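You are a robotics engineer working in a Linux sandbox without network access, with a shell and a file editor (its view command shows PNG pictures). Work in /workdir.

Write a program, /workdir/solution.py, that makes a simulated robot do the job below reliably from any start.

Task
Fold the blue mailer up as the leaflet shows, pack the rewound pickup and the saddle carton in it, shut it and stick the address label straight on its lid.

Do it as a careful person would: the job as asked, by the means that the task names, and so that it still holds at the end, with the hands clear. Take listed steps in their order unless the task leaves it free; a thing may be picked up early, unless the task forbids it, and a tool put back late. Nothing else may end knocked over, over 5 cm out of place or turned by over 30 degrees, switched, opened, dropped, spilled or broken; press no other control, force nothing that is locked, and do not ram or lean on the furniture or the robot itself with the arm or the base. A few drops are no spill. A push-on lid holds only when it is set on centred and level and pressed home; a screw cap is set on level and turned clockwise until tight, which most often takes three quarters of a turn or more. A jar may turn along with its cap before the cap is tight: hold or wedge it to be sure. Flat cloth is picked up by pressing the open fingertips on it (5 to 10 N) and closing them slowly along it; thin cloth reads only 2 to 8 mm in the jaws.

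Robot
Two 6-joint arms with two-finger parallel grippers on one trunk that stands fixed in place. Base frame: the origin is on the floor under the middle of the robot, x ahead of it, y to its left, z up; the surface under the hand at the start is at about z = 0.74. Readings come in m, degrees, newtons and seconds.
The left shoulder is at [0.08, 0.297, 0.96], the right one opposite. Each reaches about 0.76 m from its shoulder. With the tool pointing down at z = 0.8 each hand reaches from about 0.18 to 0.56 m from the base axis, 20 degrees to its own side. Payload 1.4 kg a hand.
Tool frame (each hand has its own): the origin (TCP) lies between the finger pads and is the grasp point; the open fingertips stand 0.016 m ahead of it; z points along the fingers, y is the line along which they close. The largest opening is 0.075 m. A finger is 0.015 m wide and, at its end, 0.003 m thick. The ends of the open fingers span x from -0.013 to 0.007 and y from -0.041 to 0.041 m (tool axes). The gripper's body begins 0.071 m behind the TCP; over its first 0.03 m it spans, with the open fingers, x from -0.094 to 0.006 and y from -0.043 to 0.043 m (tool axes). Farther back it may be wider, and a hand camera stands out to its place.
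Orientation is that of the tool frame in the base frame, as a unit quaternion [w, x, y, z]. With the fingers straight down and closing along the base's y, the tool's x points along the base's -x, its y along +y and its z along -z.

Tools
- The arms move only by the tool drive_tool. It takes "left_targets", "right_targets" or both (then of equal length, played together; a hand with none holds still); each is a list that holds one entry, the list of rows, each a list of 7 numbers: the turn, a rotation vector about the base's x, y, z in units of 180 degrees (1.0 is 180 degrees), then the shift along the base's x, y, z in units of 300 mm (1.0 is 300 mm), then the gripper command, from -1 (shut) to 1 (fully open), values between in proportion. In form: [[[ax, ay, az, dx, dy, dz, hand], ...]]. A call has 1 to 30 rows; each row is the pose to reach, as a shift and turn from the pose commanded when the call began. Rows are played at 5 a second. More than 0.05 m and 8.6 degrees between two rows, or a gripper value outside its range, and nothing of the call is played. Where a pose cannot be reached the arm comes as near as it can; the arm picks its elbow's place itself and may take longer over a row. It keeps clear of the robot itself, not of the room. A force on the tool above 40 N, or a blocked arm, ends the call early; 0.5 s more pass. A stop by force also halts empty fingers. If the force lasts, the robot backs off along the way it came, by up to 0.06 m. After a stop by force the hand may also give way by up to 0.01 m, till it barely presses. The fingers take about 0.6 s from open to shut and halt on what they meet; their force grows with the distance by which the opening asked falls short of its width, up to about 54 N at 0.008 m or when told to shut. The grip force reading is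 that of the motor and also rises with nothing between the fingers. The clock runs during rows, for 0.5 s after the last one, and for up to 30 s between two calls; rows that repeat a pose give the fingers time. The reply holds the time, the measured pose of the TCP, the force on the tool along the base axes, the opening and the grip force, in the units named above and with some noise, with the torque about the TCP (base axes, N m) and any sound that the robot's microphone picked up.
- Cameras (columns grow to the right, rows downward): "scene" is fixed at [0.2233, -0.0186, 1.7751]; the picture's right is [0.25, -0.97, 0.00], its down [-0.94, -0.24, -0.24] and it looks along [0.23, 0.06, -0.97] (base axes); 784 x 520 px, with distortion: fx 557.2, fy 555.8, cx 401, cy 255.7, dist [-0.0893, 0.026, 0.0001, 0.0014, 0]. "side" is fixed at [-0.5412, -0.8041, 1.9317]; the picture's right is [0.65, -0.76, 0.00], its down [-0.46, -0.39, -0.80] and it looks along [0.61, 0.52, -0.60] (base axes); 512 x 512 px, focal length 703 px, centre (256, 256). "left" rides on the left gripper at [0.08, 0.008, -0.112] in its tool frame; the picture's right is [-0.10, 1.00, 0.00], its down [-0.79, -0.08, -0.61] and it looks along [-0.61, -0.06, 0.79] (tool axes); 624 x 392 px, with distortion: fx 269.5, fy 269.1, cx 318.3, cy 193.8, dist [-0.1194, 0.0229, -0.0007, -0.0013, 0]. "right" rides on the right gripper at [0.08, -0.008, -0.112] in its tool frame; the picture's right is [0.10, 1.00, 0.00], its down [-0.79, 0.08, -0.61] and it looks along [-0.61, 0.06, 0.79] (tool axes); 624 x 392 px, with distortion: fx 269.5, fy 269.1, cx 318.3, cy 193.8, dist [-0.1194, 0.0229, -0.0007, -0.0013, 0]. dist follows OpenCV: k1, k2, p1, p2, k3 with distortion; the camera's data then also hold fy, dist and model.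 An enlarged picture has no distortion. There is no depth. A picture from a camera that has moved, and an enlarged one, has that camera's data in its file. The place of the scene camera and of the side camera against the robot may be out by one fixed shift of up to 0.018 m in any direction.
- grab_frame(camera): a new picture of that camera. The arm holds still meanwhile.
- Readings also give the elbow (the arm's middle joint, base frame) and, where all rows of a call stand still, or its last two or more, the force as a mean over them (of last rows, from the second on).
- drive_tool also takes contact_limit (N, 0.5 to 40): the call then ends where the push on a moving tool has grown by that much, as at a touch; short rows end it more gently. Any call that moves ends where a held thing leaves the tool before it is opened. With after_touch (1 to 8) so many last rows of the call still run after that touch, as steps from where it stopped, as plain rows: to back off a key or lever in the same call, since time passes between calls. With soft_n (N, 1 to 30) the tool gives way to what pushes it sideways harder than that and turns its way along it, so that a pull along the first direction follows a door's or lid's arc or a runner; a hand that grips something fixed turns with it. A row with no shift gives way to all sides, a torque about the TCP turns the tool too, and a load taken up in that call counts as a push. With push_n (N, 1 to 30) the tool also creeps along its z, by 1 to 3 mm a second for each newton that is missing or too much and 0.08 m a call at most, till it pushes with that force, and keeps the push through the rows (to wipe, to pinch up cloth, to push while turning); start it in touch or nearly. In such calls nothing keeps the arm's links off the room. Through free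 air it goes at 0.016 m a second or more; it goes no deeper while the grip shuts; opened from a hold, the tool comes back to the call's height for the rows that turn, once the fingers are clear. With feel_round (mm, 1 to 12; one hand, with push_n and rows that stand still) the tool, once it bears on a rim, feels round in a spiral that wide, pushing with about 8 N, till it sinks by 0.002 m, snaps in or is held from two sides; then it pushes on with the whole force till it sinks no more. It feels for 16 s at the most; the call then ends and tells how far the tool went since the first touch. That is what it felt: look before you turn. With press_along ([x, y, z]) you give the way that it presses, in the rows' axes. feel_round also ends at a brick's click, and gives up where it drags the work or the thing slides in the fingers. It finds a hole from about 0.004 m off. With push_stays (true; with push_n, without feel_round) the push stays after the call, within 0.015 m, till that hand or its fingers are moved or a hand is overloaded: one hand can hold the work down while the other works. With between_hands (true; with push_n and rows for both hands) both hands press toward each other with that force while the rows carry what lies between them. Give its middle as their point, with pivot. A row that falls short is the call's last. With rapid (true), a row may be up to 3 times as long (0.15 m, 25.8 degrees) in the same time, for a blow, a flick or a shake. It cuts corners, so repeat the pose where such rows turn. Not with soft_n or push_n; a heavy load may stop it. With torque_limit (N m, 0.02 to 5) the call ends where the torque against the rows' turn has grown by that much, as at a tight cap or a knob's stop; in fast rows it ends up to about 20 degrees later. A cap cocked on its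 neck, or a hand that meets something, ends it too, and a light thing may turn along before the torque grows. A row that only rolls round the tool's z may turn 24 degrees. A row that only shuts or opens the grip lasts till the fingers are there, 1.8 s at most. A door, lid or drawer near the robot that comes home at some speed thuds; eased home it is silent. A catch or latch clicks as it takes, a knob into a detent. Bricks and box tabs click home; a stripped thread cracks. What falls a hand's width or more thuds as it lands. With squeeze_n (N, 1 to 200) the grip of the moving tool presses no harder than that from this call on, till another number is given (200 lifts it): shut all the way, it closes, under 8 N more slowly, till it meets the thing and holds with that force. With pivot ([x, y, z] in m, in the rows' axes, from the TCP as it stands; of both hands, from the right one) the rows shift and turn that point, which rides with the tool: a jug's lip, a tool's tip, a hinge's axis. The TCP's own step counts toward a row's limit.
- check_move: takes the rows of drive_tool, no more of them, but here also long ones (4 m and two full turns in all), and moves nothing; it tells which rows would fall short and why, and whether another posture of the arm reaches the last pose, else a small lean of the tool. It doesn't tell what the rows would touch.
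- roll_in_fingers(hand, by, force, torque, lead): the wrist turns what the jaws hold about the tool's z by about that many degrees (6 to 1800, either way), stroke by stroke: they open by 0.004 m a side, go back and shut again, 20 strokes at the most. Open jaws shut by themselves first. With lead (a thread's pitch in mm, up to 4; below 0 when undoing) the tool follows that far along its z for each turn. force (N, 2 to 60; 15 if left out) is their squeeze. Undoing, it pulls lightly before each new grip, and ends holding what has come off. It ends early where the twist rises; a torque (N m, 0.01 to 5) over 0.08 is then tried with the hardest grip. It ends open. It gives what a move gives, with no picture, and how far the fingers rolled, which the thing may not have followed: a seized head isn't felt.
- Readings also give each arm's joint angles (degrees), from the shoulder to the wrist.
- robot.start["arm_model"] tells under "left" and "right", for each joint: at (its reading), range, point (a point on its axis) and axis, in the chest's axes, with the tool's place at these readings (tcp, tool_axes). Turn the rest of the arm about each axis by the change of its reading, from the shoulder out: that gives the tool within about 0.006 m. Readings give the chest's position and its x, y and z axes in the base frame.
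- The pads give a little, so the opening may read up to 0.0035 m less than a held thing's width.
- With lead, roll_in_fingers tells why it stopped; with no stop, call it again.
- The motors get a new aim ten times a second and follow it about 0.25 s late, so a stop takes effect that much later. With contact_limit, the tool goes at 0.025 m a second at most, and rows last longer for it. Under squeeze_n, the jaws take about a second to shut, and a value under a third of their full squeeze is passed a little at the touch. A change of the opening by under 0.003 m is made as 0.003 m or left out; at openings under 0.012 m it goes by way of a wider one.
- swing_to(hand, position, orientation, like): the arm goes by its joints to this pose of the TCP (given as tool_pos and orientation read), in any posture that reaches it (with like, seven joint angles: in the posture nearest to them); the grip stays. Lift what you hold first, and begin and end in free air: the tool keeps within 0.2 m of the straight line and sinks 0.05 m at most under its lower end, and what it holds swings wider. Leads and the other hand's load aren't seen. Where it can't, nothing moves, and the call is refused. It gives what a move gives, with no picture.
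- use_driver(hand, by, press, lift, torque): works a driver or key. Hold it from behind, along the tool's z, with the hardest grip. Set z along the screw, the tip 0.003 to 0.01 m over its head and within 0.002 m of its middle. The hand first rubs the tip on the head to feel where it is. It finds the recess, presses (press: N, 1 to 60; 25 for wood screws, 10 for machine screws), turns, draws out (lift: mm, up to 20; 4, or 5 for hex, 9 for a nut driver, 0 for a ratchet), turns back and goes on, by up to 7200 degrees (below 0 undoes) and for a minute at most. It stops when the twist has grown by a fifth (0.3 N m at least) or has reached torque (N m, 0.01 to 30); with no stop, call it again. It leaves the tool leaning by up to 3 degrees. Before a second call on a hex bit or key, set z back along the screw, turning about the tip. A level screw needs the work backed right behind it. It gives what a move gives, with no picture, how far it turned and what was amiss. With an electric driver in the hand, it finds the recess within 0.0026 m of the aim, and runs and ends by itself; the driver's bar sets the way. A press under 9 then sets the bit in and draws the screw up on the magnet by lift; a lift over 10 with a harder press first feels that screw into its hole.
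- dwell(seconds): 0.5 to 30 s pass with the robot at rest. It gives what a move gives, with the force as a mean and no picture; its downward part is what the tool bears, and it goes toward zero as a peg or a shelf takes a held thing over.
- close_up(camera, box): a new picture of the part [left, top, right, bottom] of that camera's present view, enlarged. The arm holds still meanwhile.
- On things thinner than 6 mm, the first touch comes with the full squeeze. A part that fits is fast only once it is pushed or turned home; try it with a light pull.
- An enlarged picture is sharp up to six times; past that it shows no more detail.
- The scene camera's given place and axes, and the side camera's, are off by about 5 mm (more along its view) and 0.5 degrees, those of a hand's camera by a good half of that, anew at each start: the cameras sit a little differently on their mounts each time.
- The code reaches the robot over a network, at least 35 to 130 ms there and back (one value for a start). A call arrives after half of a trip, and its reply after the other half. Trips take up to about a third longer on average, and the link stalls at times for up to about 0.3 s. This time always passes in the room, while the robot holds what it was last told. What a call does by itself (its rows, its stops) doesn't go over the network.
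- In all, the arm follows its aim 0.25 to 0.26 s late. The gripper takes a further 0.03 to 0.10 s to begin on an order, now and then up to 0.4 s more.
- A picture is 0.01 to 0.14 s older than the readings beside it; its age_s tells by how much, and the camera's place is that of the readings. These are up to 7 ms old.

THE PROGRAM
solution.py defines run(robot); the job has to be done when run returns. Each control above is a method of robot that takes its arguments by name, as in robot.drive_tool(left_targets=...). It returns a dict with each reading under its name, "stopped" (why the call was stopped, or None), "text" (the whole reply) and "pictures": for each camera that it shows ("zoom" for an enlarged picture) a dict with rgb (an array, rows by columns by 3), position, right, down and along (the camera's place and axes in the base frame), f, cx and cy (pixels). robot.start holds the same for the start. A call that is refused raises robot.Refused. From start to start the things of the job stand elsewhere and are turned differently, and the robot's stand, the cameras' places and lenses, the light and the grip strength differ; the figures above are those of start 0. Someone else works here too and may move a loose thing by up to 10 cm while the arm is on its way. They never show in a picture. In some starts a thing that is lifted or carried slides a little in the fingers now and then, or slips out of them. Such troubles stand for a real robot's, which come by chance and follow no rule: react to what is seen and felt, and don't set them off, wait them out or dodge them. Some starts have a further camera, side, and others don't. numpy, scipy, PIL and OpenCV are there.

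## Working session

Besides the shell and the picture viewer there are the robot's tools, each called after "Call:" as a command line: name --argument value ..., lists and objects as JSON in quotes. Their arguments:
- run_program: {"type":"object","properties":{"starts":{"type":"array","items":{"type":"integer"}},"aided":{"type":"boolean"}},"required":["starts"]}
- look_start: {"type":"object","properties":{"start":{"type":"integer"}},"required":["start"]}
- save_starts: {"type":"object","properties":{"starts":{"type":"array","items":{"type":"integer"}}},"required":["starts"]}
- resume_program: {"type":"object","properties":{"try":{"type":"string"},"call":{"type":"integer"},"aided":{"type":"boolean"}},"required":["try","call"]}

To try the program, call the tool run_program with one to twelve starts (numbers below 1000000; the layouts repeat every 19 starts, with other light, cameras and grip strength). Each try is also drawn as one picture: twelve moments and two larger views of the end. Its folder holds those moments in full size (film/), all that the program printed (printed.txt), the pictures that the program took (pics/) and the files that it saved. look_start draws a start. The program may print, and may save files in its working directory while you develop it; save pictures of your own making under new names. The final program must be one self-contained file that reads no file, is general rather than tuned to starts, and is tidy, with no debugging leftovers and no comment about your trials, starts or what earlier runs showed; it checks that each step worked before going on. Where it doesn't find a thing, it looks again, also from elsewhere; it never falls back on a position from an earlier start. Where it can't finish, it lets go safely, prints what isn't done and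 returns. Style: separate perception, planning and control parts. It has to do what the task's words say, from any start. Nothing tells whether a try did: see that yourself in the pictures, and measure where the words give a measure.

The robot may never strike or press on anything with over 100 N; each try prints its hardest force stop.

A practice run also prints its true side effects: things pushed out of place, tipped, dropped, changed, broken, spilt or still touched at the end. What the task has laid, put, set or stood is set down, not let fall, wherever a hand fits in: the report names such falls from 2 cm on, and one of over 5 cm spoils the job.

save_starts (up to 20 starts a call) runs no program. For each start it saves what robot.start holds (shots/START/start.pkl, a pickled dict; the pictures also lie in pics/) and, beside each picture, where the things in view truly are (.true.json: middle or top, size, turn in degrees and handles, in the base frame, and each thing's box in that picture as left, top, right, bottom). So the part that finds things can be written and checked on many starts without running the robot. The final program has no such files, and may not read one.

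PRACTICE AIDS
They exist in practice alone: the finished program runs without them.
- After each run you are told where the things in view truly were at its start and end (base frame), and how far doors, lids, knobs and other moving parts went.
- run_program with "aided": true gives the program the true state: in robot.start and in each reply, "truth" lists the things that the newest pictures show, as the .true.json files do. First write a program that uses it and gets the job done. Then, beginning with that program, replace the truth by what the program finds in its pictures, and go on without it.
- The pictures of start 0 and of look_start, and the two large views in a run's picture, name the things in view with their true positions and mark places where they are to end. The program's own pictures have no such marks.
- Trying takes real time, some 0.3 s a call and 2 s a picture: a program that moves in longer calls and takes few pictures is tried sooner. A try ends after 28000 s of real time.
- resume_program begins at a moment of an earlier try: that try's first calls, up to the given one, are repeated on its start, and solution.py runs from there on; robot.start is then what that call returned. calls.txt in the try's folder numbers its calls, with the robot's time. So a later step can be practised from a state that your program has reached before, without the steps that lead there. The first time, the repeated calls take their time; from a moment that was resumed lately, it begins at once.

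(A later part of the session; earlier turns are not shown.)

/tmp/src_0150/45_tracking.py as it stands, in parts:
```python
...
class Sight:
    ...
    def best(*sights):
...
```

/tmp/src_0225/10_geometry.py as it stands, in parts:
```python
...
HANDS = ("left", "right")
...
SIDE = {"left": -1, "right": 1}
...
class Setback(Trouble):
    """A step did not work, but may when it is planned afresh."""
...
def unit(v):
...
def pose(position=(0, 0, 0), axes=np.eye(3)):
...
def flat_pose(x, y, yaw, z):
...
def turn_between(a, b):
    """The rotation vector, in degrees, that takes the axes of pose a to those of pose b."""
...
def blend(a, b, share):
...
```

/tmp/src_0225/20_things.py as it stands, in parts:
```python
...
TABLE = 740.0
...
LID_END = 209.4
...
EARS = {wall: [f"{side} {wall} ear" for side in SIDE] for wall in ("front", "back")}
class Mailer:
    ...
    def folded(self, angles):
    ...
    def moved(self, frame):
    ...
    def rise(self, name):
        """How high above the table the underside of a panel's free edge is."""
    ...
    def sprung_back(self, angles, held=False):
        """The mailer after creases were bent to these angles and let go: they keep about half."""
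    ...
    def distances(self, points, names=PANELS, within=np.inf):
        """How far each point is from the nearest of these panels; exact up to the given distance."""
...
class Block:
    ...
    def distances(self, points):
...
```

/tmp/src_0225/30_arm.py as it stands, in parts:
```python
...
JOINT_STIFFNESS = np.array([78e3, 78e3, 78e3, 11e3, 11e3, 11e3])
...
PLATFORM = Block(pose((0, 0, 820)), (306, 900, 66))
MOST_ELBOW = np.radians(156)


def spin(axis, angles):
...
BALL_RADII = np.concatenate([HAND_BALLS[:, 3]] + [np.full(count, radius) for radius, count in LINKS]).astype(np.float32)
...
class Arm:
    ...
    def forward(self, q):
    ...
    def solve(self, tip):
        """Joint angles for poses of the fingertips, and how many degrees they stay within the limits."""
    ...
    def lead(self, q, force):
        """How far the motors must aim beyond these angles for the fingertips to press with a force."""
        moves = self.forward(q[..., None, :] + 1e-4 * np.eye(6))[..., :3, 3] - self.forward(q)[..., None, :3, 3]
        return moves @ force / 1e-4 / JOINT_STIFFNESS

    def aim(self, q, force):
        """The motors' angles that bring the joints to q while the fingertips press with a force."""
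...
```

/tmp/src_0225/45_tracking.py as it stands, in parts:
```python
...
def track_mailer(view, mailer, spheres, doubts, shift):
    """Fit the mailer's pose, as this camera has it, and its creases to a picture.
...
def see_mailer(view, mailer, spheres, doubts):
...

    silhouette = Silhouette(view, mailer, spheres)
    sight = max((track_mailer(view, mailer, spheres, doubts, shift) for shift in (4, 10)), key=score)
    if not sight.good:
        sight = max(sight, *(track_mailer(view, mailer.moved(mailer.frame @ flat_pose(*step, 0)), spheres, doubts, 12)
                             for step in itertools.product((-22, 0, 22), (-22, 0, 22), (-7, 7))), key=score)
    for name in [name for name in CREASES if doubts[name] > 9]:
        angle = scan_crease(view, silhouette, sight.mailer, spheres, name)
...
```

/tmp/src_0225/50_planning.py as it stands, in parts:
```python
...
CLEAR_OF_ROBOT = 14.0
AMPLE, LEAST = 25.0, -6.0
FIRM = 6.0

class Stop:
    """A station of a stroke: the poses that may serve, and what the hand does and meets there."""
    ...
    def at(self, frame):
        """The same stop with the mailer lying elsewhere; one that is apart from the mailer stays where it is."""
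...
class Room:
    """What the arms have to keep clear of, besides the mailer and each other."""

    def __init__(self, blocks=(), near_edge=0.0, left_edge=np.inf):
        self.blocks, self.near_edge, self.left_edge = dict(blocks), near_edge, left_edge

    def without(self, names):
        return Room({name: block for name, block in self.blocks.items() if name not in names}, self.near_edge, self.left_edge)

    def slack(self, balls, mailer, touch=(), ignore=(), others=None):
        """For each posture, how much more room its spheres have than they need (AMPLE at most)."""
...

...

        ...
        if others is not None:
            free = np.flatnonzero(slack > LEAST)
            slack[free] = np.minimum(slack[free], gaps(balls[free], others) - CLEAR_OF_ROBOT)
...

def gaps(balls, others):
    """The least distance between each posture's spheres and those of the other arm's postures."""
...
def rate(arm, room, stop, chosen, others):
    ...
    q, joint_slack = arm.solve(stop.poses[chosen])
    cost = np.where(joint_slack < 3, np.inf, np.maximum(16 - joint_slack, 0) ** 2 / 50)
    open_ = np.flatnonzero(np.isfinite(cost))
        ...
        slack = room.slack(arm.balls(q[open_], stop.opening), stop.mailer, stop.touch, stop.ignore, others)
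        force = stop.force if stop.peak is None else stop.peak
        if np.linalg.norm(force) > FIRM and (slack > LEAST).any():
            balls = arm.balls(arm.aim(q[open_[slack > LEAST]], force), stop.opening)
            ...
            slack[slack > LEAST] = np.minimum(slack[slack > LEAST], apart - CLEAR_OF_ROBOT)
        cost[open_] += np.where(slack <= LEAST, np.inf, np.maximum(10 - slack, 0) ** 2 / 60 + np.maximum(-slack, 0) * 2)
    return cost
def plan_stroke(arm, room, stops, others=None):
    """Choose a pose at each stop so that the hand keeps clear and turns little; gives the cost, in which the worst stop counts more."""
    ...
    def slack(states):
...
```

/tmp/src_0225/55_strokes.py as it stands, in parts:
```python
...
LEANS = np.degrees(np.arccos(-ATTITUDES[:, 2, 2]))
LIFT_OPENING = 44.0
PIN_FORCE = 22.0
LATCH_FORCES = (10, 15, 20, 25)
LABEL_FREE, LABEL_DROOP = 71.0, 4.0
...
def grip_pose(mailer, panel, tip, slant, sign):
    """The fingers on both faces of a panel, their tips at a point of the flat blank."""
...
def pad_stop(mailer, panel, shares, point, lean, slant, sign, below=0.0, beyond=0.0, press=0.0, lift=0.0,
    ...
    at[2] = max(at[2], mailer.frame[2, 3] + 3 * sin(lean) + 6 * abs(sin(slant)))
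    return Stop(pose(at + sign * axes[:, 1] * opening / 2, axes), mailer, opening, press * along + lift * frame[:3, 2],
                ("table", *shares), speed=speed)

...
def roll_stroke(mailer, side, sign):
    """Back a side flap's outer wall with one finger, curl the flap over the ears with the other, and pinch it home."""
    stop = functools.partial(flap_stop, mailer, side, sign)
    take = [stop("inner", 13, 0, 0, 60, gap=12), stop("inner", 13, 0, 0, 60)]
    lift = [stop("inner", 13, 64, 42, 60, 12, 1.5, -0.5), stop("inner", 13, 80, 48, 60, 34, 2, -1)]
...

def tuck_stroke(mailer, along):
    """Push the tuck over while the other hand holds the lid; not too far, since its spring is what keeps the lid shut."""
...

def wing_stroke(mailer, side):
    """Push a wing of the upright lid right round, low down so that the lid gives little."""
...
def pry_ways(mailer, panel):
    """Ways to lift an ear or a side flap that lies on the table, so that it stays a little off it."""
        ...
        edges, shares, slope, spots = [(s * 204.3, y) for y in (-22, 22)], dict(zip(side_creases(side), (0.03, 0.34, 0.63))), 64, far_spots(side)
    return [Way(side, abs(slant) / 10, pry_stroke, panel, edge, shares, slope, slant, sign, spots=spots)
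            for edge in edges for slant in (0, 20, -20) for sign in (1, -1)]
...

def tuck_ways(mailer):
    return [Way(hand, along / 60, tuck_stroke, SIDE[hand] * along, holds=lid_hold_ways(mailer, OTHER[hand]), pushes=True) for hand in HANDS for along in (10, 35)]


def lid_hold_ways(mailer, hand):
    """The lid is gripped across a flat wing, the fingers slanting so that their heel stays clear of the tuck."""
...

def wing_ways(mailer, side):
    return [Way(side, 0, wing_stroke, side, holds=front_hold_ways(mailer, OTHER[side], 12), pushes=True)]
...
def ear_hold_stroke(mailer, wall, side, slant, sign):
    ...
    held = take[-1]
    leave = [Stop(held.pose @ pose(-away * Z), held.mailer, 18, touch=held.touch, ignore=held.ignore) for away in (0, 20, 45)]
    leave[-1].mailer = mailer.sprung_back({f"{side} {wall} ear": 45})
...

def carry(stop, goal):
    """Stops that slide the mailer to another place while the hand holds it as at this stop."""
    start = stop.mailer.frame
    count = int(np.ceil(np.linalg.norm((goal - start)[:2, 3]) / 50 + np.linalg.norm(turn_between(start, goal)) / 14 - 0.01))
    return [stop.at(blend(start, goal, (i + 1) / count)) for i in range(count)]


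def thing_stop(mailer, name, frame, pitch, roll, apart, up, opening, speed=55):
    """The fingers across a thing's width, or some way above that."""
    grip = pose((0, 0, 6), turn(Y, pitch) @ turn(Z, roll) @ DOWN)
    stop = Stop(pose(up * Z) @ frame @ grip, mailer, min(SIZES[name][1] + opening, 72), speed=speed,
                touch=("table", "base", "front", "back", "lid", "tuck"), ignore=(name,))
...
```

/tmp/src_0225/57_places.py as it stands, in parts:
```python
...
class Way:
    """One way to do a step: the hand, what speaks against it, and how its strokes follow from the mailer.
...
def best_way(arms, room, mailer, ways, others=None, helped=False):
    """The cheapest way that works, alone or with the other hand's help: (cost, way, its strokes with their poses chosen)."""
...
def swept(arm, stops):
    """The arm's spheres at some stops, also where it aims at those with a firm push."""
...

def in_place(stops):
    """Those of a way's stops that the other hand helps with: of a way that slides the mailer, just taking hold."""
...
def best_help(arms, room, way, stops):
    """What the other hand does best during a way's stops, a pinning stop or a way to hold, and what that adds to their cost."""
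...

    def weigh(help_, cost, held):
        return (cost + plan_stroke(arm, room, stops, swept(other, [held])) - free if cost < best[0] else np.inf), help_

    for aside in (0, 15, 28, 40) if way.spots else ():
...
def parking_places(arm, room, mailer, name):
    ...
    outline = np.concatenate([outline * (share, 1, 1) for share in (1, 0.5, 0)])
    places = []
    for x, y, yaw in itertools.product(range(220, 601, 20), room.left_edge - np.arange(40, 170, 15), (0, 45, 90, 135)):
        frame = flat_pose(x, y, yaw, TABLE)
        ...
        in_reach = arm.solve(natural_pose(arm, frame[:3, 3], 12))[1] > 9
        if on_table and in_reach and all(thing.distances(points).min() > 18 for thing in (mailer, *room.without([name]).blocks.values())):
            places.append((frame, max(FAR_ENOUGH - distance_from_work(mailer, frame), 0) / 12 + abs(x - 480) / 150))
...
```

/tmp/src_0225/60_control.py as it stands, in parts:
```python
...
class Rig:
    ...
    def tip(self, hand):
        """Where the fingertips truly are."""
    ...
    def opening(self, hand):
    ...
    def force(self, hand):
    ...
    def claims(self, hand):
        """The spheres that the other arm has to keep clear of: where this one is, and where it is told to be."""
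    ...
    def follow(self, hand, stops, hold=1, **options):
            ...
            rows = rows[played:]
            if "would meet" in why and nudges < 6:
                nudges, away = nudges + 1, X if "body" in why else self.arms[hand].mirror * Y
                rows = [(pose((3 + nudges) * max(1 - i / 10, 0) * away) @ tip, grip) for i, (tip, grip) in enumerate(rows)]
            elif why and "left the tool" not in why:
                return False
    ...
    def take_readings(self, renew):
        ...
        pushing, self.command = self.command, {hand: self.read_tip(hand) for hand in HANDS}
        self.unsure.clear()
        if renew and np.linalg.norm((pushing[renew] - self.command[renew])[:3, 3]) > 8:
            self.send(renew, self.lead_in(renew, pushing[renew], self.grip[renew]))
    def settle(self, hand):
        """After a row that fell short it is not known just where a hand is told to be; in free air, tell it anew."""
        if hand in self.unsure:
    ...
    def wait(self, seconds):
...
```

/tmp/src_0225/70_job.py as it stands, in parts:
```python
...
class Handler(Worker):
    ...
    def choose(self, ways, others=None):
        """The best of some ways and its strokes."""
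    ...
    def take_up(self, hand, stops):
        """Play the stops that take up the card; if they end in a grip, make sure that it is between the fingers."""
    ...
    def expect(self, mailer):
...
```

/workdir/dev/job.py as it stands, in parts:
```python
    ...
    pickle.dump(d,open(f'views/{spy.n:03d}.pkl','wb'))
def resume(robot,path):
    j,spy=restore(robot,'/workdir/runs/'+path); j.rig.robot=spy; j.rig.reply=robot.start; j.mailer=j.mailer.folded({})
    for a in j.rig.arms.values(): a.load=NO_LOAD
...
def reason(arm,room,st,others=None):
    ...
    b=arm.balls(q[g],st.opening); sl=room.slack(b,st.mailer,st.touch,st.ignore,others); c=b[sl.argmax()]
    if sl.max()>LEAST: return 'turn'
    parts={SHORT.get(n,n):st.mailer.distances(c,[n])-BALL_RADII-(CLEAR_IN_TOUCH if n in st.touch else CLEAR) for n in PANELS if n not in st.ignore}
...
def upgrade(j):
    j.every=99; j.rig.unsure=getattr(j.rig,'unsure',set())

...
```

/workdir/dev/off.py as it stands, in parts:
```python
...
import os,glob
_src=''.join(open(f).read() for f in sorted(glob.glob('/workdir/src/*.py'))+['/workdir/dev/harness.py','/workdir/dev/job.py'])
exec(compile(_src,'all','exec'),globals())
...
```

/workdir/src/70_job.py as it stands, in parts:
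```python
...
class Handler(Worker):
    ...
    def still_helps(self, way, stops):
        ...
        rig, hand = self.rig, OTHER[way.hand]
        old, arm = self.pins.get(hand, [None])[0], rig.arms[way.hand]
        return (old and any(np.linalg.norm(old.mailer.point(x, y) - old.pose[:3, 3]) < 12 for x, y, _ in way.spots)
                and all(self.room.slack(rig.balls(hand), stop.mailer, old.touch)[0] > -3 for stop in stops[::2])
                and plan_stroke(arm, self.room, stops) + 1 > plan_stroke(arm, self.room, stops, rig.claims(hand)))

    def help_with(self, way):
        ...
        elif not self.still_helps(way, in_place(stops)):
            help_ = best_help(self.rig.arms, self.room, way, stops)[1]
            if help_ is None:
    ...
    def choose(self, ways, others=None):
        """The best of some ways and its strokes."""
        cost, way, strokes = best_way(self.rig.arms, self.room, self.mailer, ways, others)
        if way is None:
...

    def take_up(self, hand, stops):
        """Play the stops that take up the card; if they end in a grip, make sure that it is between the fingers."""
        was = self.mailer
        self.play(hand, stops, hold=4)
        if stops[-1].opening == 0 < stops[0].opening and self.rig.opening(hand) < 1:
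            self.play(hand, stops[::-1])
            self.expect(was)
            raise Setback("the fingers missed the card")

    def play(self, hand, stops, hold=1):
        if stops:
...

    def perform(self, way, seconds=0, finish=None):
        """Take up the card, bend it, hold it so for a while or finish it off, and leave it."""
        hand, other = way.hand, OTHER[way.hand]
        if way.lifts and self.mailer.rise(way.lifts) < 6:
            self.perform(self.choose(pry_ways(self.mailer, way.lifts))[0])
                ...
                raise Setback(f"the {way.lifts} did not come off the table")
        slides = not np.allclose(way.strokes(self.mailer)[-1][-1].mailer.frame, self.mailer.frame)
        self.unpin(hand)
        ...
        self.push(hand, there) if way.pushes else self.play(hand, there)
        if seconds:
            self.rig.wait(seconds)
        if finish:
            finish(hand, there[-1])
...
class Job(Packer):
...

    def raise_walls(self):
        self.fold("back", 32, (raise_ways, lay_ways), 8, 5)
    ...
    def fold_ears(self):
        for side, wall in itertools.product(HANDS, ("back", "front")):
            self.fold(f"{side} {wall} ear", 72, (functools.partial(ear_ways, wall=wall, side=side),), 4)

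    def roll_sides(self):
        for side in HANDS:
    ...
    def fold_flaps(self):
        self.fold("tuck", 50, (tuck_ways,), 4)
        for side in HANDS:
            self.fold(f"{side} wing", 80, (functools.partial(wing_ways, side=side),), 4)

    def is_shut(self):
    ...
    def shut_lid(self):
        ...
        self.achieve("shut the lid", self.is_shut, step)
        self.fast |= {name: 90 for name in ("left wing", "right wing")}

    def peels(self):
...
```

```bash
cd /workdir && grep -l 'def shut_stroke' dev/*.py /tmp/src_0150/* runs/07[3-8]*/*.py 2>/dev/null; ls runs/075_start3 | head -20; cat runs/075_start3/printed.txt | cut -c1-170 | head -50
```

```text
/tmp/src_0150/55_strokes.py
runs/073_start3/solution.py
runs/074_start3/solution.py
runs/075_start3/solution.py
runs/076_start3/solution.py
runs/077_start3/solution.py
runs/078_start3/solution.py
box.jpg
calls.txt
ck_shut.pkl
feed.jpg
feed2.jpg
feed3.jpg
film
film.png
leaf.jpg
leaf2.jpg
pics
printed.txt
solution.py
views
[354] seen r d[-1,-1,-2]y-0 front=89 back=92 lid=75 tuck=100?12 lw=88 rw=94
[359] seen s d[3,-3,2]y0 
CK shut 359
[ 633.  -209.3  740. ] -87.0 [ 388.5 -450.8  740. ] -95.00000000000001
{'name': 'address label', 'centre': [0.341, -0.446, 0.815], 'size': [0.06, 0.08, 0.0], 'yaw': -94.0, 'tilt': 0, 'foot_top_z': [0.815, 0.816]} {'name': 'label feeder', 'ce
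```

```bash
cd /workdir && grep -A20 'def shut_stroke' runs/074_start3/solution.py | cut -c1-200; for r in 072 073 074; do echo == $r; tail -8 runs/${r}_start3/solution.py | cut -c1-200; cat runs/${r}_start3/printed.txt | cut -c1-150 | head -48; done
```

```text
def shut_stroke(mailer, leaning, slant, sign):
    """Wedge lid and tuck between the fingers, lower them until the tuck is behind the front wall, and press the lid home."""
    def stop(lid, lean, depth, opening, press=0.0, down=0.0, gap=0.0):
        frame = mailer.folded({"lid": lid}).panel_frames()["lid"]
        behind, across = apply(frame, (0, LID_END - depth, -gap)), mailer.direction(0, -cos(leaning * lean), -sin(leaning * lean))
        _, along, inside = apply(inverse(frame), behind + opening * across) - (0, LID_END, CARD)
        tuck = np.clip(np.degrees(np.arctan2(inside, along)), min(mailer.angles["tuck"], 90), 180) if inside > 0 else 90
        back = turn(across, slant) @ np.cross(across, mailer.direction(1, 0))
        axes = np.c_[np.cross(back, sign * across), sign * across, -back]
        return Stop(pose(behind + across * opening / 2 + 6 * abs(sin(slant)) * back, axes), mailer.folded({"lid": lid, "tuck": tuck}),
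                    opening, press * frame[:3, 2] - down * Z, ("lid", "tuck", "front"), speed=32, toward=frame[:3, 2])

    now = mailer.angles["lid"]
    take = [stop(now, now / 2, *row) for row in ((-22, 43, 0, 0, 6), (0, 41, 0, 0, 5), (17, 37, 0, 2, 3), (30, 29, 0, 3))]
    lower = [stop(*row) for row in ((14, 6, 32, 29, 2, 3.5), (28, 14, 33, 29, 3, 2.5), (42, 22, 34, 29, 3, 1), (56, 29, 35, 29, 3), (68, 34, 35, 31, 3))
             if row[0] > now + 5]
    home = [stop(*row) for row in ((70, 22, 34, 38, 3), (73, 8, 31, 50, 3), (81, 0, 28, 60, 3), (92, 0, 26, 60, 5))]
    return take, lower + home, [stop(90, 0, 26, 60), stop(90, 0, 26, 60, gap=25)]


def spots_near(x, y, xs, ys):
== 072
    j.rig.__dict__.setdefault('clicks',0); j.__dict__.setdefault('fast',{}); j.__dict__.setdefault('packed',{}); j.every=99
    for h,p in getattr(j,'pins',{}).items():
        if not isinstance(p,list): j.pins[h]=[p,Stop(p.pose,j.mailer,p.opening,speed=40),Stop(pose(15*Z)@p.pose,j.mailer,p.opening)]
def run(robot):
    watchdog(900)
    j=resume(robot,'071_start3/ck_wings.pkl'); rig=j.rig; spy=rig.robot; j.every=1; j.cheat=1
    j.shut_lid()
    rig.wait(5); h=min(HANDS,key=lambda h:rig.tip(h)[2,3]); rig.follow(h,[Stop(pose(90*Z)@rig.tip(h),j.mailer,60)]); j.show('up',h); j.observe('scene')
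way right shut_stroke[1,0,-1] 0s 0@90c180 6@-90c-180 22@-90c180 29@-90c180 24@-90c180 0@-180c180
[331] seen r d[-1,5,-3]y-0 front=91 back=90 tuck=91 lw=85 rw=94
[332] 1/4 r[0,40,181] e[0,-2,0] F[1,-4,-1] o42.1 M[0,0]y0t0 
[333] 2/4 r[-1,41,160] e[-1,1,1] F[0,1,0] o42.1 M[0,0]y0t0 
[334] 3/4 r[0,38,142] e[0,-3,0] F[0,1,3] o36.0 M[0,0]y0t0 tuck=115/119
[335] 4/4 r[0,36,129] e[0,-5,2] F[1,0,4] o29.2 M[0,0]y0t0 tuck=134/141
[336] 1/9 r[0,23,114] e[0,-1,-9] F[-1,3,4] o29.2 M[0,0]y0t0 lid=10/14 tuck=145/139
[337] 2/9 r[1,14,110] e[1,5,-5] F[0,7,2] o29.5 M[0,0]y0t0 lid=17/28 tuck=145/138
[338] 3/9 r[0,6,104] e[0,8,1] F[0,3,3] o29.5 M[0,0]y0t0 lid=25/42 tuck=145/137
[339] 4/9 r[0,0,96] e[0,11,8] F[0,2,4] o29.5 M[0,0]y0t0 lid=33/56 tuck=147/137
[340] 5/9 r[0,-6,86] e[0,11,10] F[1,2,4] o31.7 M[0,0]y-1t0 lid=43/67 tuck=145/131
[341] 6/9 r[-1,-11,85] e[-1,12,9] F[0,-1,4] o38.2 M[0,-2]y-1t0 lid=44/69 tuck=136/113
[342] 7/9 r[0,-12,90] e[0,22,12] F[0,-1,3] o48.2 M[0,-2]y-1t0 lid=37/72 tuck=125/88
[343] 8/9 r[-1,-14,88] e[-1,32,15] F[-1,0,5] o60.5 M[0,-2]y-1t0 lid=34/80 tuck=112/88
[344] 9/9 r[-1,-20,71] e[-1,32,10] F[0,1,6] o60.5 M[0,-3]y-1t0 lid=57/91 tuck=116/90
  !![346] stopped in row 1 (right hand): the held thing left the tool; the commanded pose is now the measured one ['stopped in row 1 (right hand): the
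[347] 1/2 r[-1,-32,69] e[-1,20,8] F[0,6,2] o60.1 M[0,-9]y-1t0 lid=68/90 tuck=105/90
[348] 2/2 r[0,-50,83] e[0,1,-3] F[0,0,0] o60.1 M[1,-30]y-1t0 lid=54/90 tuck=101/90
[349] UNSEEN r d[0,0,0]y0 front=89 back=89 lid=90?12!54 tuck=90?12!101 lw=88 rw=94
CK 349 349
[351] up r[0,-56,170] e[] F[2,-3,-2] o59.8 M[1,-30]y0t0 lid=39/54 tuck=88/101
[352] seen s d[2,-22,0]y1 front=83!90 back=91 lid=48!39 tuck=79!88 lw=84 rw=94
== 073
    j.rig.__dict__.setdefault('clicks',0); j.__dict__.setdefault('fast',{}); j.__dict__.setdefault('packed',{}); j.every=99
    for h,p in getattr(j,'pins',{}).items():
        if not isinstance(p,list): j.pins[h]=[p,Stop(p.pose,j.mailer,p.opening,speed=40),Stop(pose(15*Z)@p.pose,j.mailer,p.opening)]
def run(robot):
    watchdog(900)
    j=resume(robot,'071_start3/ck_wings.pkl'); rig=j.rig; spy=rig.robot; j.every=1; j.cheat=1
    j.shut_lid()
    rig.wait(5); h=min(HANDS,key=lambda h:rig.tip(h)[2,3]); rig.follow(h,[Stop(pose(90*Z)@rig.tip(h),j.mailer,60)]); j.show('up',h); j.observe('scene')
way right shut_stroke[1,0,-1] 0s 0@90c180 6@-90c-180 22@-90c180 29@-90c180 22@-90c180 0@-180c180
[331] seen r d[-1,6,-2]y-0 front=91 back=90 tuck=91 lw=85 rw=94
[332] 1/4 r[0,40,182] e[0,-1,1] F[1,-4,0] o42.1 M[0,0]y0t0 
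[333] 2/4 r[-1,42,161] e[-1,1,2] F[0,2,0] o42.1 M[0,0]y0t0 
[334] 3/4 r[0,38,144] e[0,-3,1] F[0,-1,2] o36.0 M[0,0]y0t0 tuck=113/119
[335] 4/4 r[0,36,131] e[0,-5,2] F[1,0,4] o29.2 M[0,0]y0t0 tuck=133/139
[336] push 4.4N r[0,17,118] e[0,-6,-6] F[-1,3,4] o29.2 M[0,-2]y0t0 lid=10/14
[337] push 4.0N r[0,7,113] e[0,-2,-3] F[0,7,2] o29.5 M[0,-3]y0t0 lid=19/28 tuck=140/136
[338] push 2.7N r[-1,-1,107] e[-1,3,3] F[0,4,4] o29.2 M[0,-3]y0t0 lid=28/42 tuck=141/135
[339] push 3.0N r[-1,-2,106] e[-1,2,2] F[1,3,4] o29.5 M[0,-3]y0t0 lid=28/42 tuck=141/135
[340] push 2.5N r[-1,-10,94] e[-1,3,3] F[1,2,4] o29.5 M[0,-3]y0t0 lid=41/56 tuck=142/133
[341] push 2.9N r[-1,-13,91] e[-1,0,1] F[1,0,4] o29.9 M[-1,-4]y-1t0 lid=43/56 tuck=142/133
[342] push 3.0N r[-1,-19,80] e[-1,1,3] F[1,-1,6] o31.0 M[-1,-4]y-1t0 lid=55/68 tuck=140/128
[343] push 3.3N r[-1,-21,78] e[-1,-1,1] F[1,0,2] o31.0 M[-1,-4]y-1t0 lid=57/68 tuck=140/128
[344] push 3.4N r[0,-26,77] e[0,1,0] F[0,-3,3] o36.4 M[-1,-4]y-1t0 lid=60/70 tuck=129/105
[345] push 3.4N r[-1,-36,78] e[-1,2,0] F[0,-1,1] o51.1 M[-2,-9]y0t0 lid=61/73 tuck=105/88
[346] push 3.5N r[-2,-42,75] e[-2,7,2] F[0,2,2] o60.5 M[-2,-9]y0t0 lid=67/81 tuck=104/88
[347] push 4.4N r[-1,-43,72] e[-1,6,-1] F[0,-1,4] o60.1 M[-2,-9]y0t0 lid=71/81 tuck=103/88
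[348] push 6.4N r[0,-44,58] e[0,7,-1] F[-1,2,3] o60.1 M[-2,-9]y0t0 lid=88/92 tuck=92/90
[350] 1/2 r[-2,-47,60] e[-2,4,-1] F[0,0,-1] o60.1 M[-2,-9]y0t0 lid=86/90
[351] 2/2 r[-1,-52,83] e[-1,0,-3] F[0,0,-1] o60.1 M[-2,-9]y0t0 lid=76/90 tuck=100/90
[352] seen r d[-2,-12,3]y0 front=90 back=93 lid=95!76 tuck=90?12!100 lw=88 rw=94
CK 352 352
[354] up r[0,-41,167] e[] F[0,-1,-1] o60.1 M[0,0]y-0t0 
[355] seen s d[1,-4,0]y-0 front=89 back=93 lid=77 tuck=101?11 lw=88 rw=94
== 074
    rig.follow(h,[Stop(pose(30*Z)@rig.tip(h),j.mailer,0)]); j.observe(h)
    A=rig.tip(h)[:3,:3]; M=j.mailer.frame
    def at(y,z,F,sp=30): return Stop(pose(apply(M,(0,y,z)),A),j.mailer,0,-F*Z,speed=sp)
    for F,T in ((8,1),(14,1),(22,1),(22,25)):
        rig.follow(h,[at(-32,90,0),at(-32,62,3),at(-32,60,F)],3); j.show(f'press {F}',h); rig.wait(T); print(spy.angles()['lid'],spy.angles()['tuck'])
        rig.follow(h,[at(-32,62,0),at(-32,100,0)],3); v=rig.look('scene',j.mailer.point(0,0,30),110); save(v,f'p{F}_{T}'); print('rest',spy.angles()['lid'],spy.angles()['tuck'],spy.angles()['front'])
    rig.wait(20); rig.look('scene'); print('rest',spy.angles()['lid'])
    print({k:v for k,v in spy.truth['lid'].items()})
[354] seen r d[-1,-1,-2]y-0 front=90 back=92 lid=75 tuck=100?12 lw=88 rw=94
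[355] press 8 r[1,-36,52] e[] F[0,0,4] o0.0 M[0,0]y0t0 lid=91/76 tuck=89/100
91.4 88.9
rest 91.1 88.9 89.2
[359] press 14 r[3,-40,51] e[] F[-1,1,11] o0.0 M[0,0]y0t0 lid=92/76 tuck=89/100
91.5 88.6
rest 91.1 88.6 89.2
[363] press 22 r[3,-42,50] e[] F[0,2,18] o0.0 M[0,0]y0t0 lid=92/76 tuck=88/100
91.5 88.4
rest 91.2 88.4 89.3
[367] press 22 r[4,-43,50] e[] F[0,-1,18] o0.0 M[0,0]y0t0 lid=92/76 tuck=88/100
91.5 88.2
rest 91.2 88.3 89.2
rest 91.2
{'name': 'blue mailer lid', 'centre': [0.396, -0.095, 0.797], 'moves': 'turns', 'axis': [0.37, -0.93, 0.0], 'pivot': [0.443, -0.077, 0.799], 'now': 91
```

```bash
cd /workdir && ls runs/084_start0/*.pkl runs/084_start12/*.pkl | tr '\n' ' ' | sed 's/runs\/084_//g'; cat > /tmp/a.py <<'E'
import sys; sys.path.insert(0,'/workdir/dev')
from off import *
for f in sorted(glob.glob('/workdir/runs/084_start*/ck_[0-9]*.pkl')):
    j=job(f[14:])
    for h,p in j.pins.items():
        st=p[0]
        if st.force[2]<-20:
            a=j.rig.arms[h]; q=a.solve(st.pose)[0]; l=a.lead(q,st.force); d=(a.forward(q+l)-st.pose)[:3,3]
            if np.linalg.norm(d)>95: print(f[23:],h[0],round(np.linalg.norm(d)),np.degrees(l).round().astype(int).tolist())
E
python3 /tmp/a.py
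```

```text
start0/ck_101.pkl start0/ck_48.pkl start0/ck_57.pkl start0/ck_65.pkl start0/ck_76.pkl start0/ck_85.pkl start0/ck_91.pkl start0/ck_clear_table.pkl start0/ck_fail.pkl start0/ck_get_ready.pkl start12/ck_109.pkl start12/ck_121.pkl start12/ck_132.pkl start12/ck_139.pkl start12/ck_147.pkl start12/ck_157.pkl start12/ck_168.pkl start12/ck_179.pkl start12/ck_186.pkl start12/ck_194.pkl start12/ck_209.pkl start12/ck_230.pkl start12/ck_238.pkl start12/ck_244.pkl start12/ck_254.pkl start12/ck_266.pkl start12/ck_283.pkl start12/ck_300.pkl start12/ck_317.pkl start12/ck_326.pkl start12/ck_350.pkl start12/ck_358.pkl start12/ck_368.pkl start12/ck_378.pkl start12/ck_402.pkl start12/ck_423.pkl start12/ck_48.pkl start12/ck_56.pkl start12/ck_65.pkl start12/ck_74.pkl start12/ck_85.pkl start12/ck_93.pkl start12/ck_99.pkl start12/ck_clear_table.pkl start12/ck_fail.pkl start12/ck_fold_ears.pkl start12/ck_get_ready.pkl start12/ck_pack.pkl start12/ck_raise_walls.pkl start12/ck_roll_sides.pkl 0/ck_57.pkl r 114 [0, 8, 4, 3, 7, -1]
0/ck_76.pkl r 170 [0, 8, 5, 13, 3, -2]
1/ck_110.pkl l 107 [0, 8, 4, 1, 9, -2]
1/ck_134.pkl r 100 [0, 5, 4, 8, -1, 1]
1/ck_141.pkl r 100 [0, 5, 4, 8, -1, 1]
1/ck_177.pkl l 131 [0, 7, 4, 9, -2, 1]
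1/ck_188.pkl l 111 [0, 8, 4, 4, 3, 1]
1/ck_257.pkl l 130 [0, 7, 4, 9, -5, 2]
1/ck_264.pkl l 130 [0, 7, 4, 9, -5, 2]
1/ck_84.pkl r 104 [0, 5, 3, 9, -4, 2]
12/ck_254.pkl l 130 [0, 7, 4, 11, -6, 2]
12/ck_266.pkl l 141 [0, 7, 4, 13, -2, -1]
12/ck_283.pkl l 141 [0, 7, 4, 13, -2, -1]
12/ck_300.pkl l 142 [0, 7, 4, 13, -2, -1]
12/ck_317.pkl l 142 [0, 7, 4, 13, -2, -1]
12/ck_65.pkl r 98 [0, 6, 4, 7, 4, -1]
12/ck_85.pkl r 110 [0, 6, 4, 9, -5, 2]
3/ck_125.pkl r 97 [0, 5, 3, 8, -1, 1]
3/ck_132.pkl r 97 [0, 5, 3, 8, -1, 1]
3/ck_144.pkl l 106 [0, 7, 4, 5, -4, 1]
3/ck_242.pkl l 120 [0, 7, 4, 7, -6, 2]
3/ck_253.pkl l 115 [0, 7, 4, 8, -6, 2]
3/ck_78.pkl r 111 [0, 5, 3, 11, -6, 2]
7/ck_122.pkl r 105 [0, 6, 4, 7, 0, 0]
7/ck_129.pkl r 105 [0, 6, 4, 7, 0, 0]
7/ck_226.pkl l 105 [0, 6, 3, 8, -8, 2]
7/ck_238.pkl l 134 [0, 6, 4, 14, -3, 2]
```

```bash
cd /workdir && cat > /tmp/e.py <<'E'
import sys; sys.path.insert(0,'dev'); from ed import *
A='src/30_arm.py'; P='src/50_planning.py'; S='src/55_strokes.py'; L='src/57_places.py'; C='src/60_control.py'; J='src/70_job.py'; T='src/45_tracking.py'
sub(A,'MOST_ELBOW = np.radians(156)\n','MOST_ELBOW = np.radians(156)\nMOST_LEAD = 125.0\n')
sub(A,'''        """How far the motors must aim beyond these angles for the fingertips to press with a force."""
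        moves = self.forward(q[..., None, :] + 1e-4 * np.eye(6))[..., :3, 3] - self.forward(q)[..., None, :3, 3]
        return moves @ force / 1e-4 / JOINT_STIFFNESS
''','''        """How far the motors must aim beyond these angles for the fingertips to press with a force, if that is not too far."""
        moves = (self.forward(q[..., None, :] + 1e-4 * np.eye(6))[..., :3, 3] - self.forward(q)[..., None, :3, 3]) / 1e-4
        lead = moves @ force / JOINT_STIFFNESS
        return lead / np.maximum(np.linalg.norm(lead[..., None, :] @ moves, axis=-1) / MOST_LEAD, 1)
''')
sub(C,'        self.unsure.clear()\n','        self.unsure = set(HANDS)\n')
sub(C,'"""After a row that fell short it is not known','"""After a stop or a row that fell short it is not known')
sub(C,'''            if "would meet" in why and nudges < 6:
                nudges, away = nudges + 1, X if "body" in why else self.arms[hand].mirror * Y
                rows = [(pose((3 + nudges) * max(1 - i / 10, 0) * away) @ tip, grip) for i, (tip, grip) in enumerate(rows)]
''','''            if "out of reach" in why and nudges < 6:
                nudges, away = nudges + 1, self.arms[hand].mirror * Y if "other arm" in why else X
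                rows = [(pose((3 + nudges) * max(1 - i / 10, 0) * away) @ tip, grip) for i, (tip, grip) in enumerate(rows)]
''')
sub(P,'AMPLE, LEAST = 25.0, -6.0\n','AMPLE = 25.0\n')
sub(P,'''    """What the arms have to keep clear of, besides the mailer and each other."""
''','''    """What the arms have to keep clear of, besides the mailer and each other, and the least slack that a stroke may have."""
''')
sub(P,'''        self.blocks, self.near_edge, self.left_edge = dict(blocks), near_edge, left_edge

    def without(self, names):
        return Room({name: block for name, block in self.blocks.items() if name not in names}, self.near_edge, self.left_edge)
''','''        self.blocks, self.near_edge, self.left_edge, self.least = dict(blocks), near_edge, left_edge, -6.0

    def lenient(self):
        """For carrying out what has been planned, although the mailer is then seen to lie a little differently."""
        room = copy.copy(self)
        room.least = 2 * self.least
        return room
''')
sub(P,'free = np.flatnonzero(slack > LEAST)','free = np.flatnonzero(slack > self.least)')
sub(P,'cost = np.where(joint_slack < 3, np.inf,','cost = np.where(joint_slack < 6 + room.least / 2, np.inf,')
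between(P,'        force = stop.force if stop.peak is None else stop.peak\n','        cost[open_] +=','''        force, free = stop.force if stop.peak is None else stop.peak, slack > room.least
        if np.linalg.norm(force) > FIRM and free.any():
            balls = arm.balls(arm.aim(q[open_[free]], force), stop.opening)
            apart = (PLATFORM.distances(balls.reshape(-1, 3)).reshape(len(balls), -1) - BALL_RADII).min(1)
            apart = apart if others is None else np.minimum(apart, gaps(balls, others) + 5)
            slack[free] = np.minimum(slack[free], apart - CLEAR_OF_ROBOT)
''')
sub(P,'np.where(slack <= LEAST, np.inf','np.where(slack <= room.least, np.inf')
sub(L,'''    places = []
    for x, y, yaw in itertools.product(range(220''','''    places, others = [], [mailer] + [block for other, block in room.blocks.items() if other != name]
    for x, y, yaw in itertools.product(range(220''')
sub(L,'for thing in (mailer, *room.without([name]).blocks.values())):','for thing in others):')
sub(L,'''    def weigh(help_, cost, held):
        return (cost + plan_stroke(arm, room, stops, swept(other, [held])) - free if cost < best[0] else np.inf), help_
''','''    def weigh(help_, cost, held):
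        return (cost + plan_stroke(arm, room, stops, swept(other, [held])) - free if cost < best[0] and free < np.inf else np.inf), help_
''')
# strokes
sub(S,'''    return Stop(pose(at + sign * axes[:, 1] * opening / 2, axes), mailer, opening, press * along + lift * frame[:3, 2],
                ("table", *shares), speed=speed)''','''    return Stop(pose(at + sign * axes[:, 1] * opening / 2, axes), mailer, opening, press * along + lift * frame[:3, 2],
                ("table", *shares), speed=speed, toward=frame[:3, 2])''')
sub(S,'panel, edge, shares, slope, slant, sign, spots=spots)','panel, edge, shares, slope, slant, sign, spots=spots, pushes=True)')
sub(S,'''    stop = functools.partial(flap_stop, mailer, side, sign)
    take = [stop("inner", 13, 0, 0, 60, gap=12)''','''    stop = functools.partial(flap_stop, mailer.folded({wall: max(mailer.angles[wall], 86) for wall in EARS}), side, sign)
    take = [stop("inner", 13, 0, 0, 60, gap=12)''')
between(S,'def tuck_stroke(','def wing_stroke(','''def tuck_stroke(mailer, side, slant, sign):
    """Grip the tuck from one side and roll it right over, bearing down on the upright lid so that the box stays put."""
    def stop(angle, opening=0.0, away=0.0, down=0.0):
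        state = mailer.folded({"tuck": angle})
        grip = grip_pose(state, "tuck", (SIDE[side] * 43, LID_END + 34), -SIDE[side] * slant, sign)
        return Stop(grip @ pose(-away * Z), state, opening, -down * Z, ("lid", "tuck"), () if opening else ("tuck", f"{side} wing"), speed=45)

    now, rest = mailer.angles["tuck"], mailer.sprung_back({"tuck": TUCK_FOLD}, held=True).angles["tuck"]
    take = [stop(now, 44, away) for away in (45, 22, 0)] + [stop(now)]
    there = [stop(angle, down=3.5) for angle in np.linspace(now, TUCK_FOLD, 8)]
    back = [stop(angle, down=down) for angle, down in zip(np.linspace(TUCK_FOLD, rest, 4)[1:], (3, 2, 0))]
    return take, there, back + [stop(rest, 26, away) for away in (0, 22, 45)]


''')
sub(S,'LIFT_OPENING = 44.0\n','LIFT_OPENING = 44.0\nTUCK_FOLD = 155.0\n')
between(S,'def tuck_ways(','def wing_ways(','''def tuck_ways(mailer):
    return [Way(hand, abs(slant - 70) / 40, tuck_stroke, hand, slant, sign) for hand in HANDS for slant in (54, 62, 70, 78, 86) for sign in (1, -1)]


''')
between(S,'    take = [stop(now, now / 2, *row)','    home = [','''    take = [stop(now, now / 2, *row) for row in ((-26, 42, 0, 0, 6), (0, 41, 0, 0, 5), (17, 37, 0, 2, 3), (30, 31, 0, 3))]
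    lower = [stop(*row) for row in ((14, 6, 32, 31, 2, 3.5), (28, 14, 33, 31, 3, 2.5), (42, 22, 34, 31, 3, 1), (56, 29, 35, 31, 3), (68, 34, 35, 32, 3), (76, 36, 35, 34, 3))
             if row[0] > now + 5]
''')
between(S,'def carry(','def thing_stop(','''def carry(stop, goal):
    """Stops that slide the mailer to another place, against its drag, while the hand holds it as at this stop."""
    start = stop.mailer.frame
    count = int(np.ceil(np.linalg.norm((goal - start)[:2, 3]) / 50 + np.linalg.norm(turn_between(start, goal)) / 14 - 0.01))
    stops = [stop.at(blend(start, goal, (i + 1) / count)) for i in range(count)]
    for before, after in zip([stop] + stops, stops):
        after.force += DRAG * unit((after.pose - before.pose)[:3, 3])
    return stops


''')
sub(S,'PIN_FORCE = 22.0\n','PIN_FORCE, DRAG = 22.0, 1.2\n')
sub(S,'''    leave = [Stop(held.pose @ pose(-away * Z), held.mailer, 18, touch=held.touch, ignore=held.ignore) for away in (0, 20, 45)]''',
'''    leave = [held] + [Stop(held.pose @ pose(-away * Z), held.mailer, 18, touch=held.touch, ignore=held.ignore) for away in (0, 20, 45)]''')
# job
sub(J,'''        old, arm = self.pins.get(hand, [None])[0], rig.arms[way.hand]
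''','''        old, arm, room = self.pins.get(hand, [None])[0], rig.arms[way.hand], self.room
''')
sub(J,'''all(self.room.slack(rig.balls(hand), stop.mailer, old.touch)[0] > -3 for stop in stops[::2])
                and plan_stroke(arm, self.room, stops) + 1 > plan_stroke(arm, self.room, stops, rig.claims(hand)))''','''all(room.slack(rig.balls(hand), stop.mailer, old.touch)[0] > -3 for stop in stops[::2])
                and plan_stroke(arm, room, stops) + 1 > plan_stroke(arm, room, stops, rig.claims(hand)))''')
sub(J,'help_ = best_help(self.rig.arms, self.room, way, stops)[1]','help_ = best_help(self.rig.arms, self.room.lenient(), way, stops)[1]')
sub(J,'best_way(self.rig.arms, self.room, self.mailer, ways, others)','best_way(self.rig.arms, self.room.lenient(), self.mailer, ways, others)')
between(J,'    def take_up(','    def play(','''    def take_up(self, hand, stops):
        """Play the stops that take up the card; make sure that it is between the fingers, or else that it did not block them."""
        was = self.mailer
        self.play(hand, stops, hold=4)
        if self.rig.opening(hand) < 1 if grips(stops) else np.linalg.norm((self.rig.tip(hand) - stops[-1].pose)[:3, 3]) > 12:
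            self.play(hand, stops[::-1])
            self.expect(was)
            raise Setback("the fingers missed the card")

''')
between(J,'        if way.lifts and self.mailer.rise(way.lifts) < 6:','        slides =','''        if way.lifts:
            self.loosen(way.lifts)
''')
sub(J,'''        if seconds:
            self.rig.wait(seconds)
''','''        if grips(take) and self.rig.opening(hand) < 1:
            raise Setback("the card slipped out of the fingers")
        if seconds:
            self.rig.wait(seconds)
''')
sub(J,'''    def perform(self, way''','''    def loosen(self, panel):
        """Pry up a panel that is too near the table for a finger to get under it."""
        for _ in range(3):
            if self.mailer.rise(panel) < (12 if panel.endswith("inner") else 5):
                self.perform(self.choose(pry_ways(self.mailer, panel))[0])

    def perform(self, way''')
sub(L,'def in_place(stops):','''def grips(stops):
    """Whether these stops end with the fingers shut on the card."""
    return stops[-1].opening == 0 < stops[0].opening


def in_place(stops):''')
sub(J,'''wall=wall, side=side),), 4)
''','''wall=wall, side=side),), 4)
        self.settled(*EARS["front"], *EARS["back"])
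''')
sub(J,'''    def raise_walls(self):''','''    def settled(self, *names):
        """Take some creases to stay as they are, since from now on they are hard to see."""
        self.fast |= {name: self.mailer.angles[name] for name in names}

    def raise_walls(self):''')
sub(J,'''        self.fold("tuck", 50, (tuck_ways,), 4)
        for side in HANDS:
            self.fold(f"{side} wing", 80, (functools.partial(wing_ways, side=side),), 4)
''','''        self.fold("tuck", 72, (tuck_ways,), 6)
        self.settled("tuck")
        for side in HANDS:
            self.fold(f"{side} wing", 80, (functools.partial(wing_ways, side=side),), 4)
            self.settled(f"{side} wing")
''')
sub(J,'''        self.fast |= {name: 90 for name in ("left wing", "right wing")}
''','')
sub(T,'''    sight = max((track_mailer(view, mailer, spheres, doubts, shift) for shift in (4, 10)), key=score)
    if not sight.good:
        sight = max(sight, *(track_mailer(view, mailer.moved(mailer.frame @ flat_pose(*step, 0)), spheres, doubts, 12)
                             for step in itertools.product((-22, 0, 22), (-22, 0, 22), (-7, 7))), key=score)
''','''    guesses = [mailer] + [mailer.folded({"lid": lid}) for lid in (40, 75, 90) if doubts["lid"] > 9 and mailer.angles["lid"] > 20]
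    sight = max((track_mailer(view, guess, spheres, doubts, shift) for guess in guesses for shift in (4, 10)), key=score)
    if not sight.good:
        sight = max(sight, *(track_mailer(view, guess.moved(guess.frame @ flat_pose(*step, 0)), spheres, doubts, 12)
                             for guess in guesses[:2] for step in itertools.product((-22, 0, 22), (-22, 0, 22), (-7, 7))), key=score)
''')
D='dev/job.py'
sub(D,'sl.max()>LEAST','sl.max()>room.least')
sub(D,'''j.rig.unsure=getattr(j.rig,'unsure',set())''','''j.rig.unsure=set(HANDS); j.room.least=-6.0''')
sub(D,'''def resume(robot,path):
''','''def resume(robot,*paths):
    def off(p):
        r=Un(open('/workdir/runs/'+p,'rb')).load()[0].rig.reply; return sum(np.abs(np.subtract(r[k],robot.start[k])).sum() for k in ('left_tool_pos','right_tool_pos'))
    path=min(paths,key=off); print('from',path)
''')
E
python3 /tmp/e.py && grep -n 'LEAST\|without(' src/*.py dev/job.py dev/harness.py; cat > /tmp/a.py <<'E'
import sys; sys.path.insert(0,'/workdir/dev')
from off import *
j=job('084_start1/ck_pack.pkl'); upgrade(j); j.room.blocks={}
for yaw in (-120,-105,-90,-75,-60):
    print('yaw',yaw)
    for y in (150,75,0,-75,-150):
        row=[]
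        for x in (260,300,340,380,420,460):
            m=j.mailer.moved(flat_pose(x,y,yaw,TABLE)); c,w,_=best_way(j.rig.arms,j.room,m,tuck_ways(m))
            row.append(f'{c:4.1f}{w.hand[0]}{w.details[1]}{"+-"[w.details[2]<0]}' if w else '   .    ')
        print(f'{y:5}',*row)
E
time python3 /tmp/a.py
```

```text
yaw -120
  150    .        .        .        .        .        .    
   75    .        .        .        .        .        .    
    0    .        .        .        .        .        .    
  -75    .        .        .        .        .        .    
 -150    .        .        .        .        .        .    
yaw -105
  150    .        .        .        .        .        .    
   75    .        .        .        .        .        .    
    0    .        .        .        .        .        .    
  -75    .        .        .        .        .        .    
 -150    .        .        .        .        .        .    
yaw -90
  150    .        .        .        .        .        .    
   75    .        .        .        .        .        .    
    0    .        .        .        .        .        .    
  -75    .        .        .        .        .        .    
 -150    .        .        .        .        .        .    
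yaw -75
  150    .        .        .        .        .        .    
   75    .        .        .        .        .        .    
    0    .        .        .        .        .        .    
  -75    .        .        .        .        .        .    
 -150    .        .        .        .        .        .    
yaw -60
  150    .        .        .        .        .        .    
   75    .        .        .        .        .        .    
    0    .        .        .        .        .        .    
  -75    .        .        .        .        .        .    
 -150    .        .        .        .        .        .    
real	0m37.466s
user	0m36.411s
sys	0m0.240s
```

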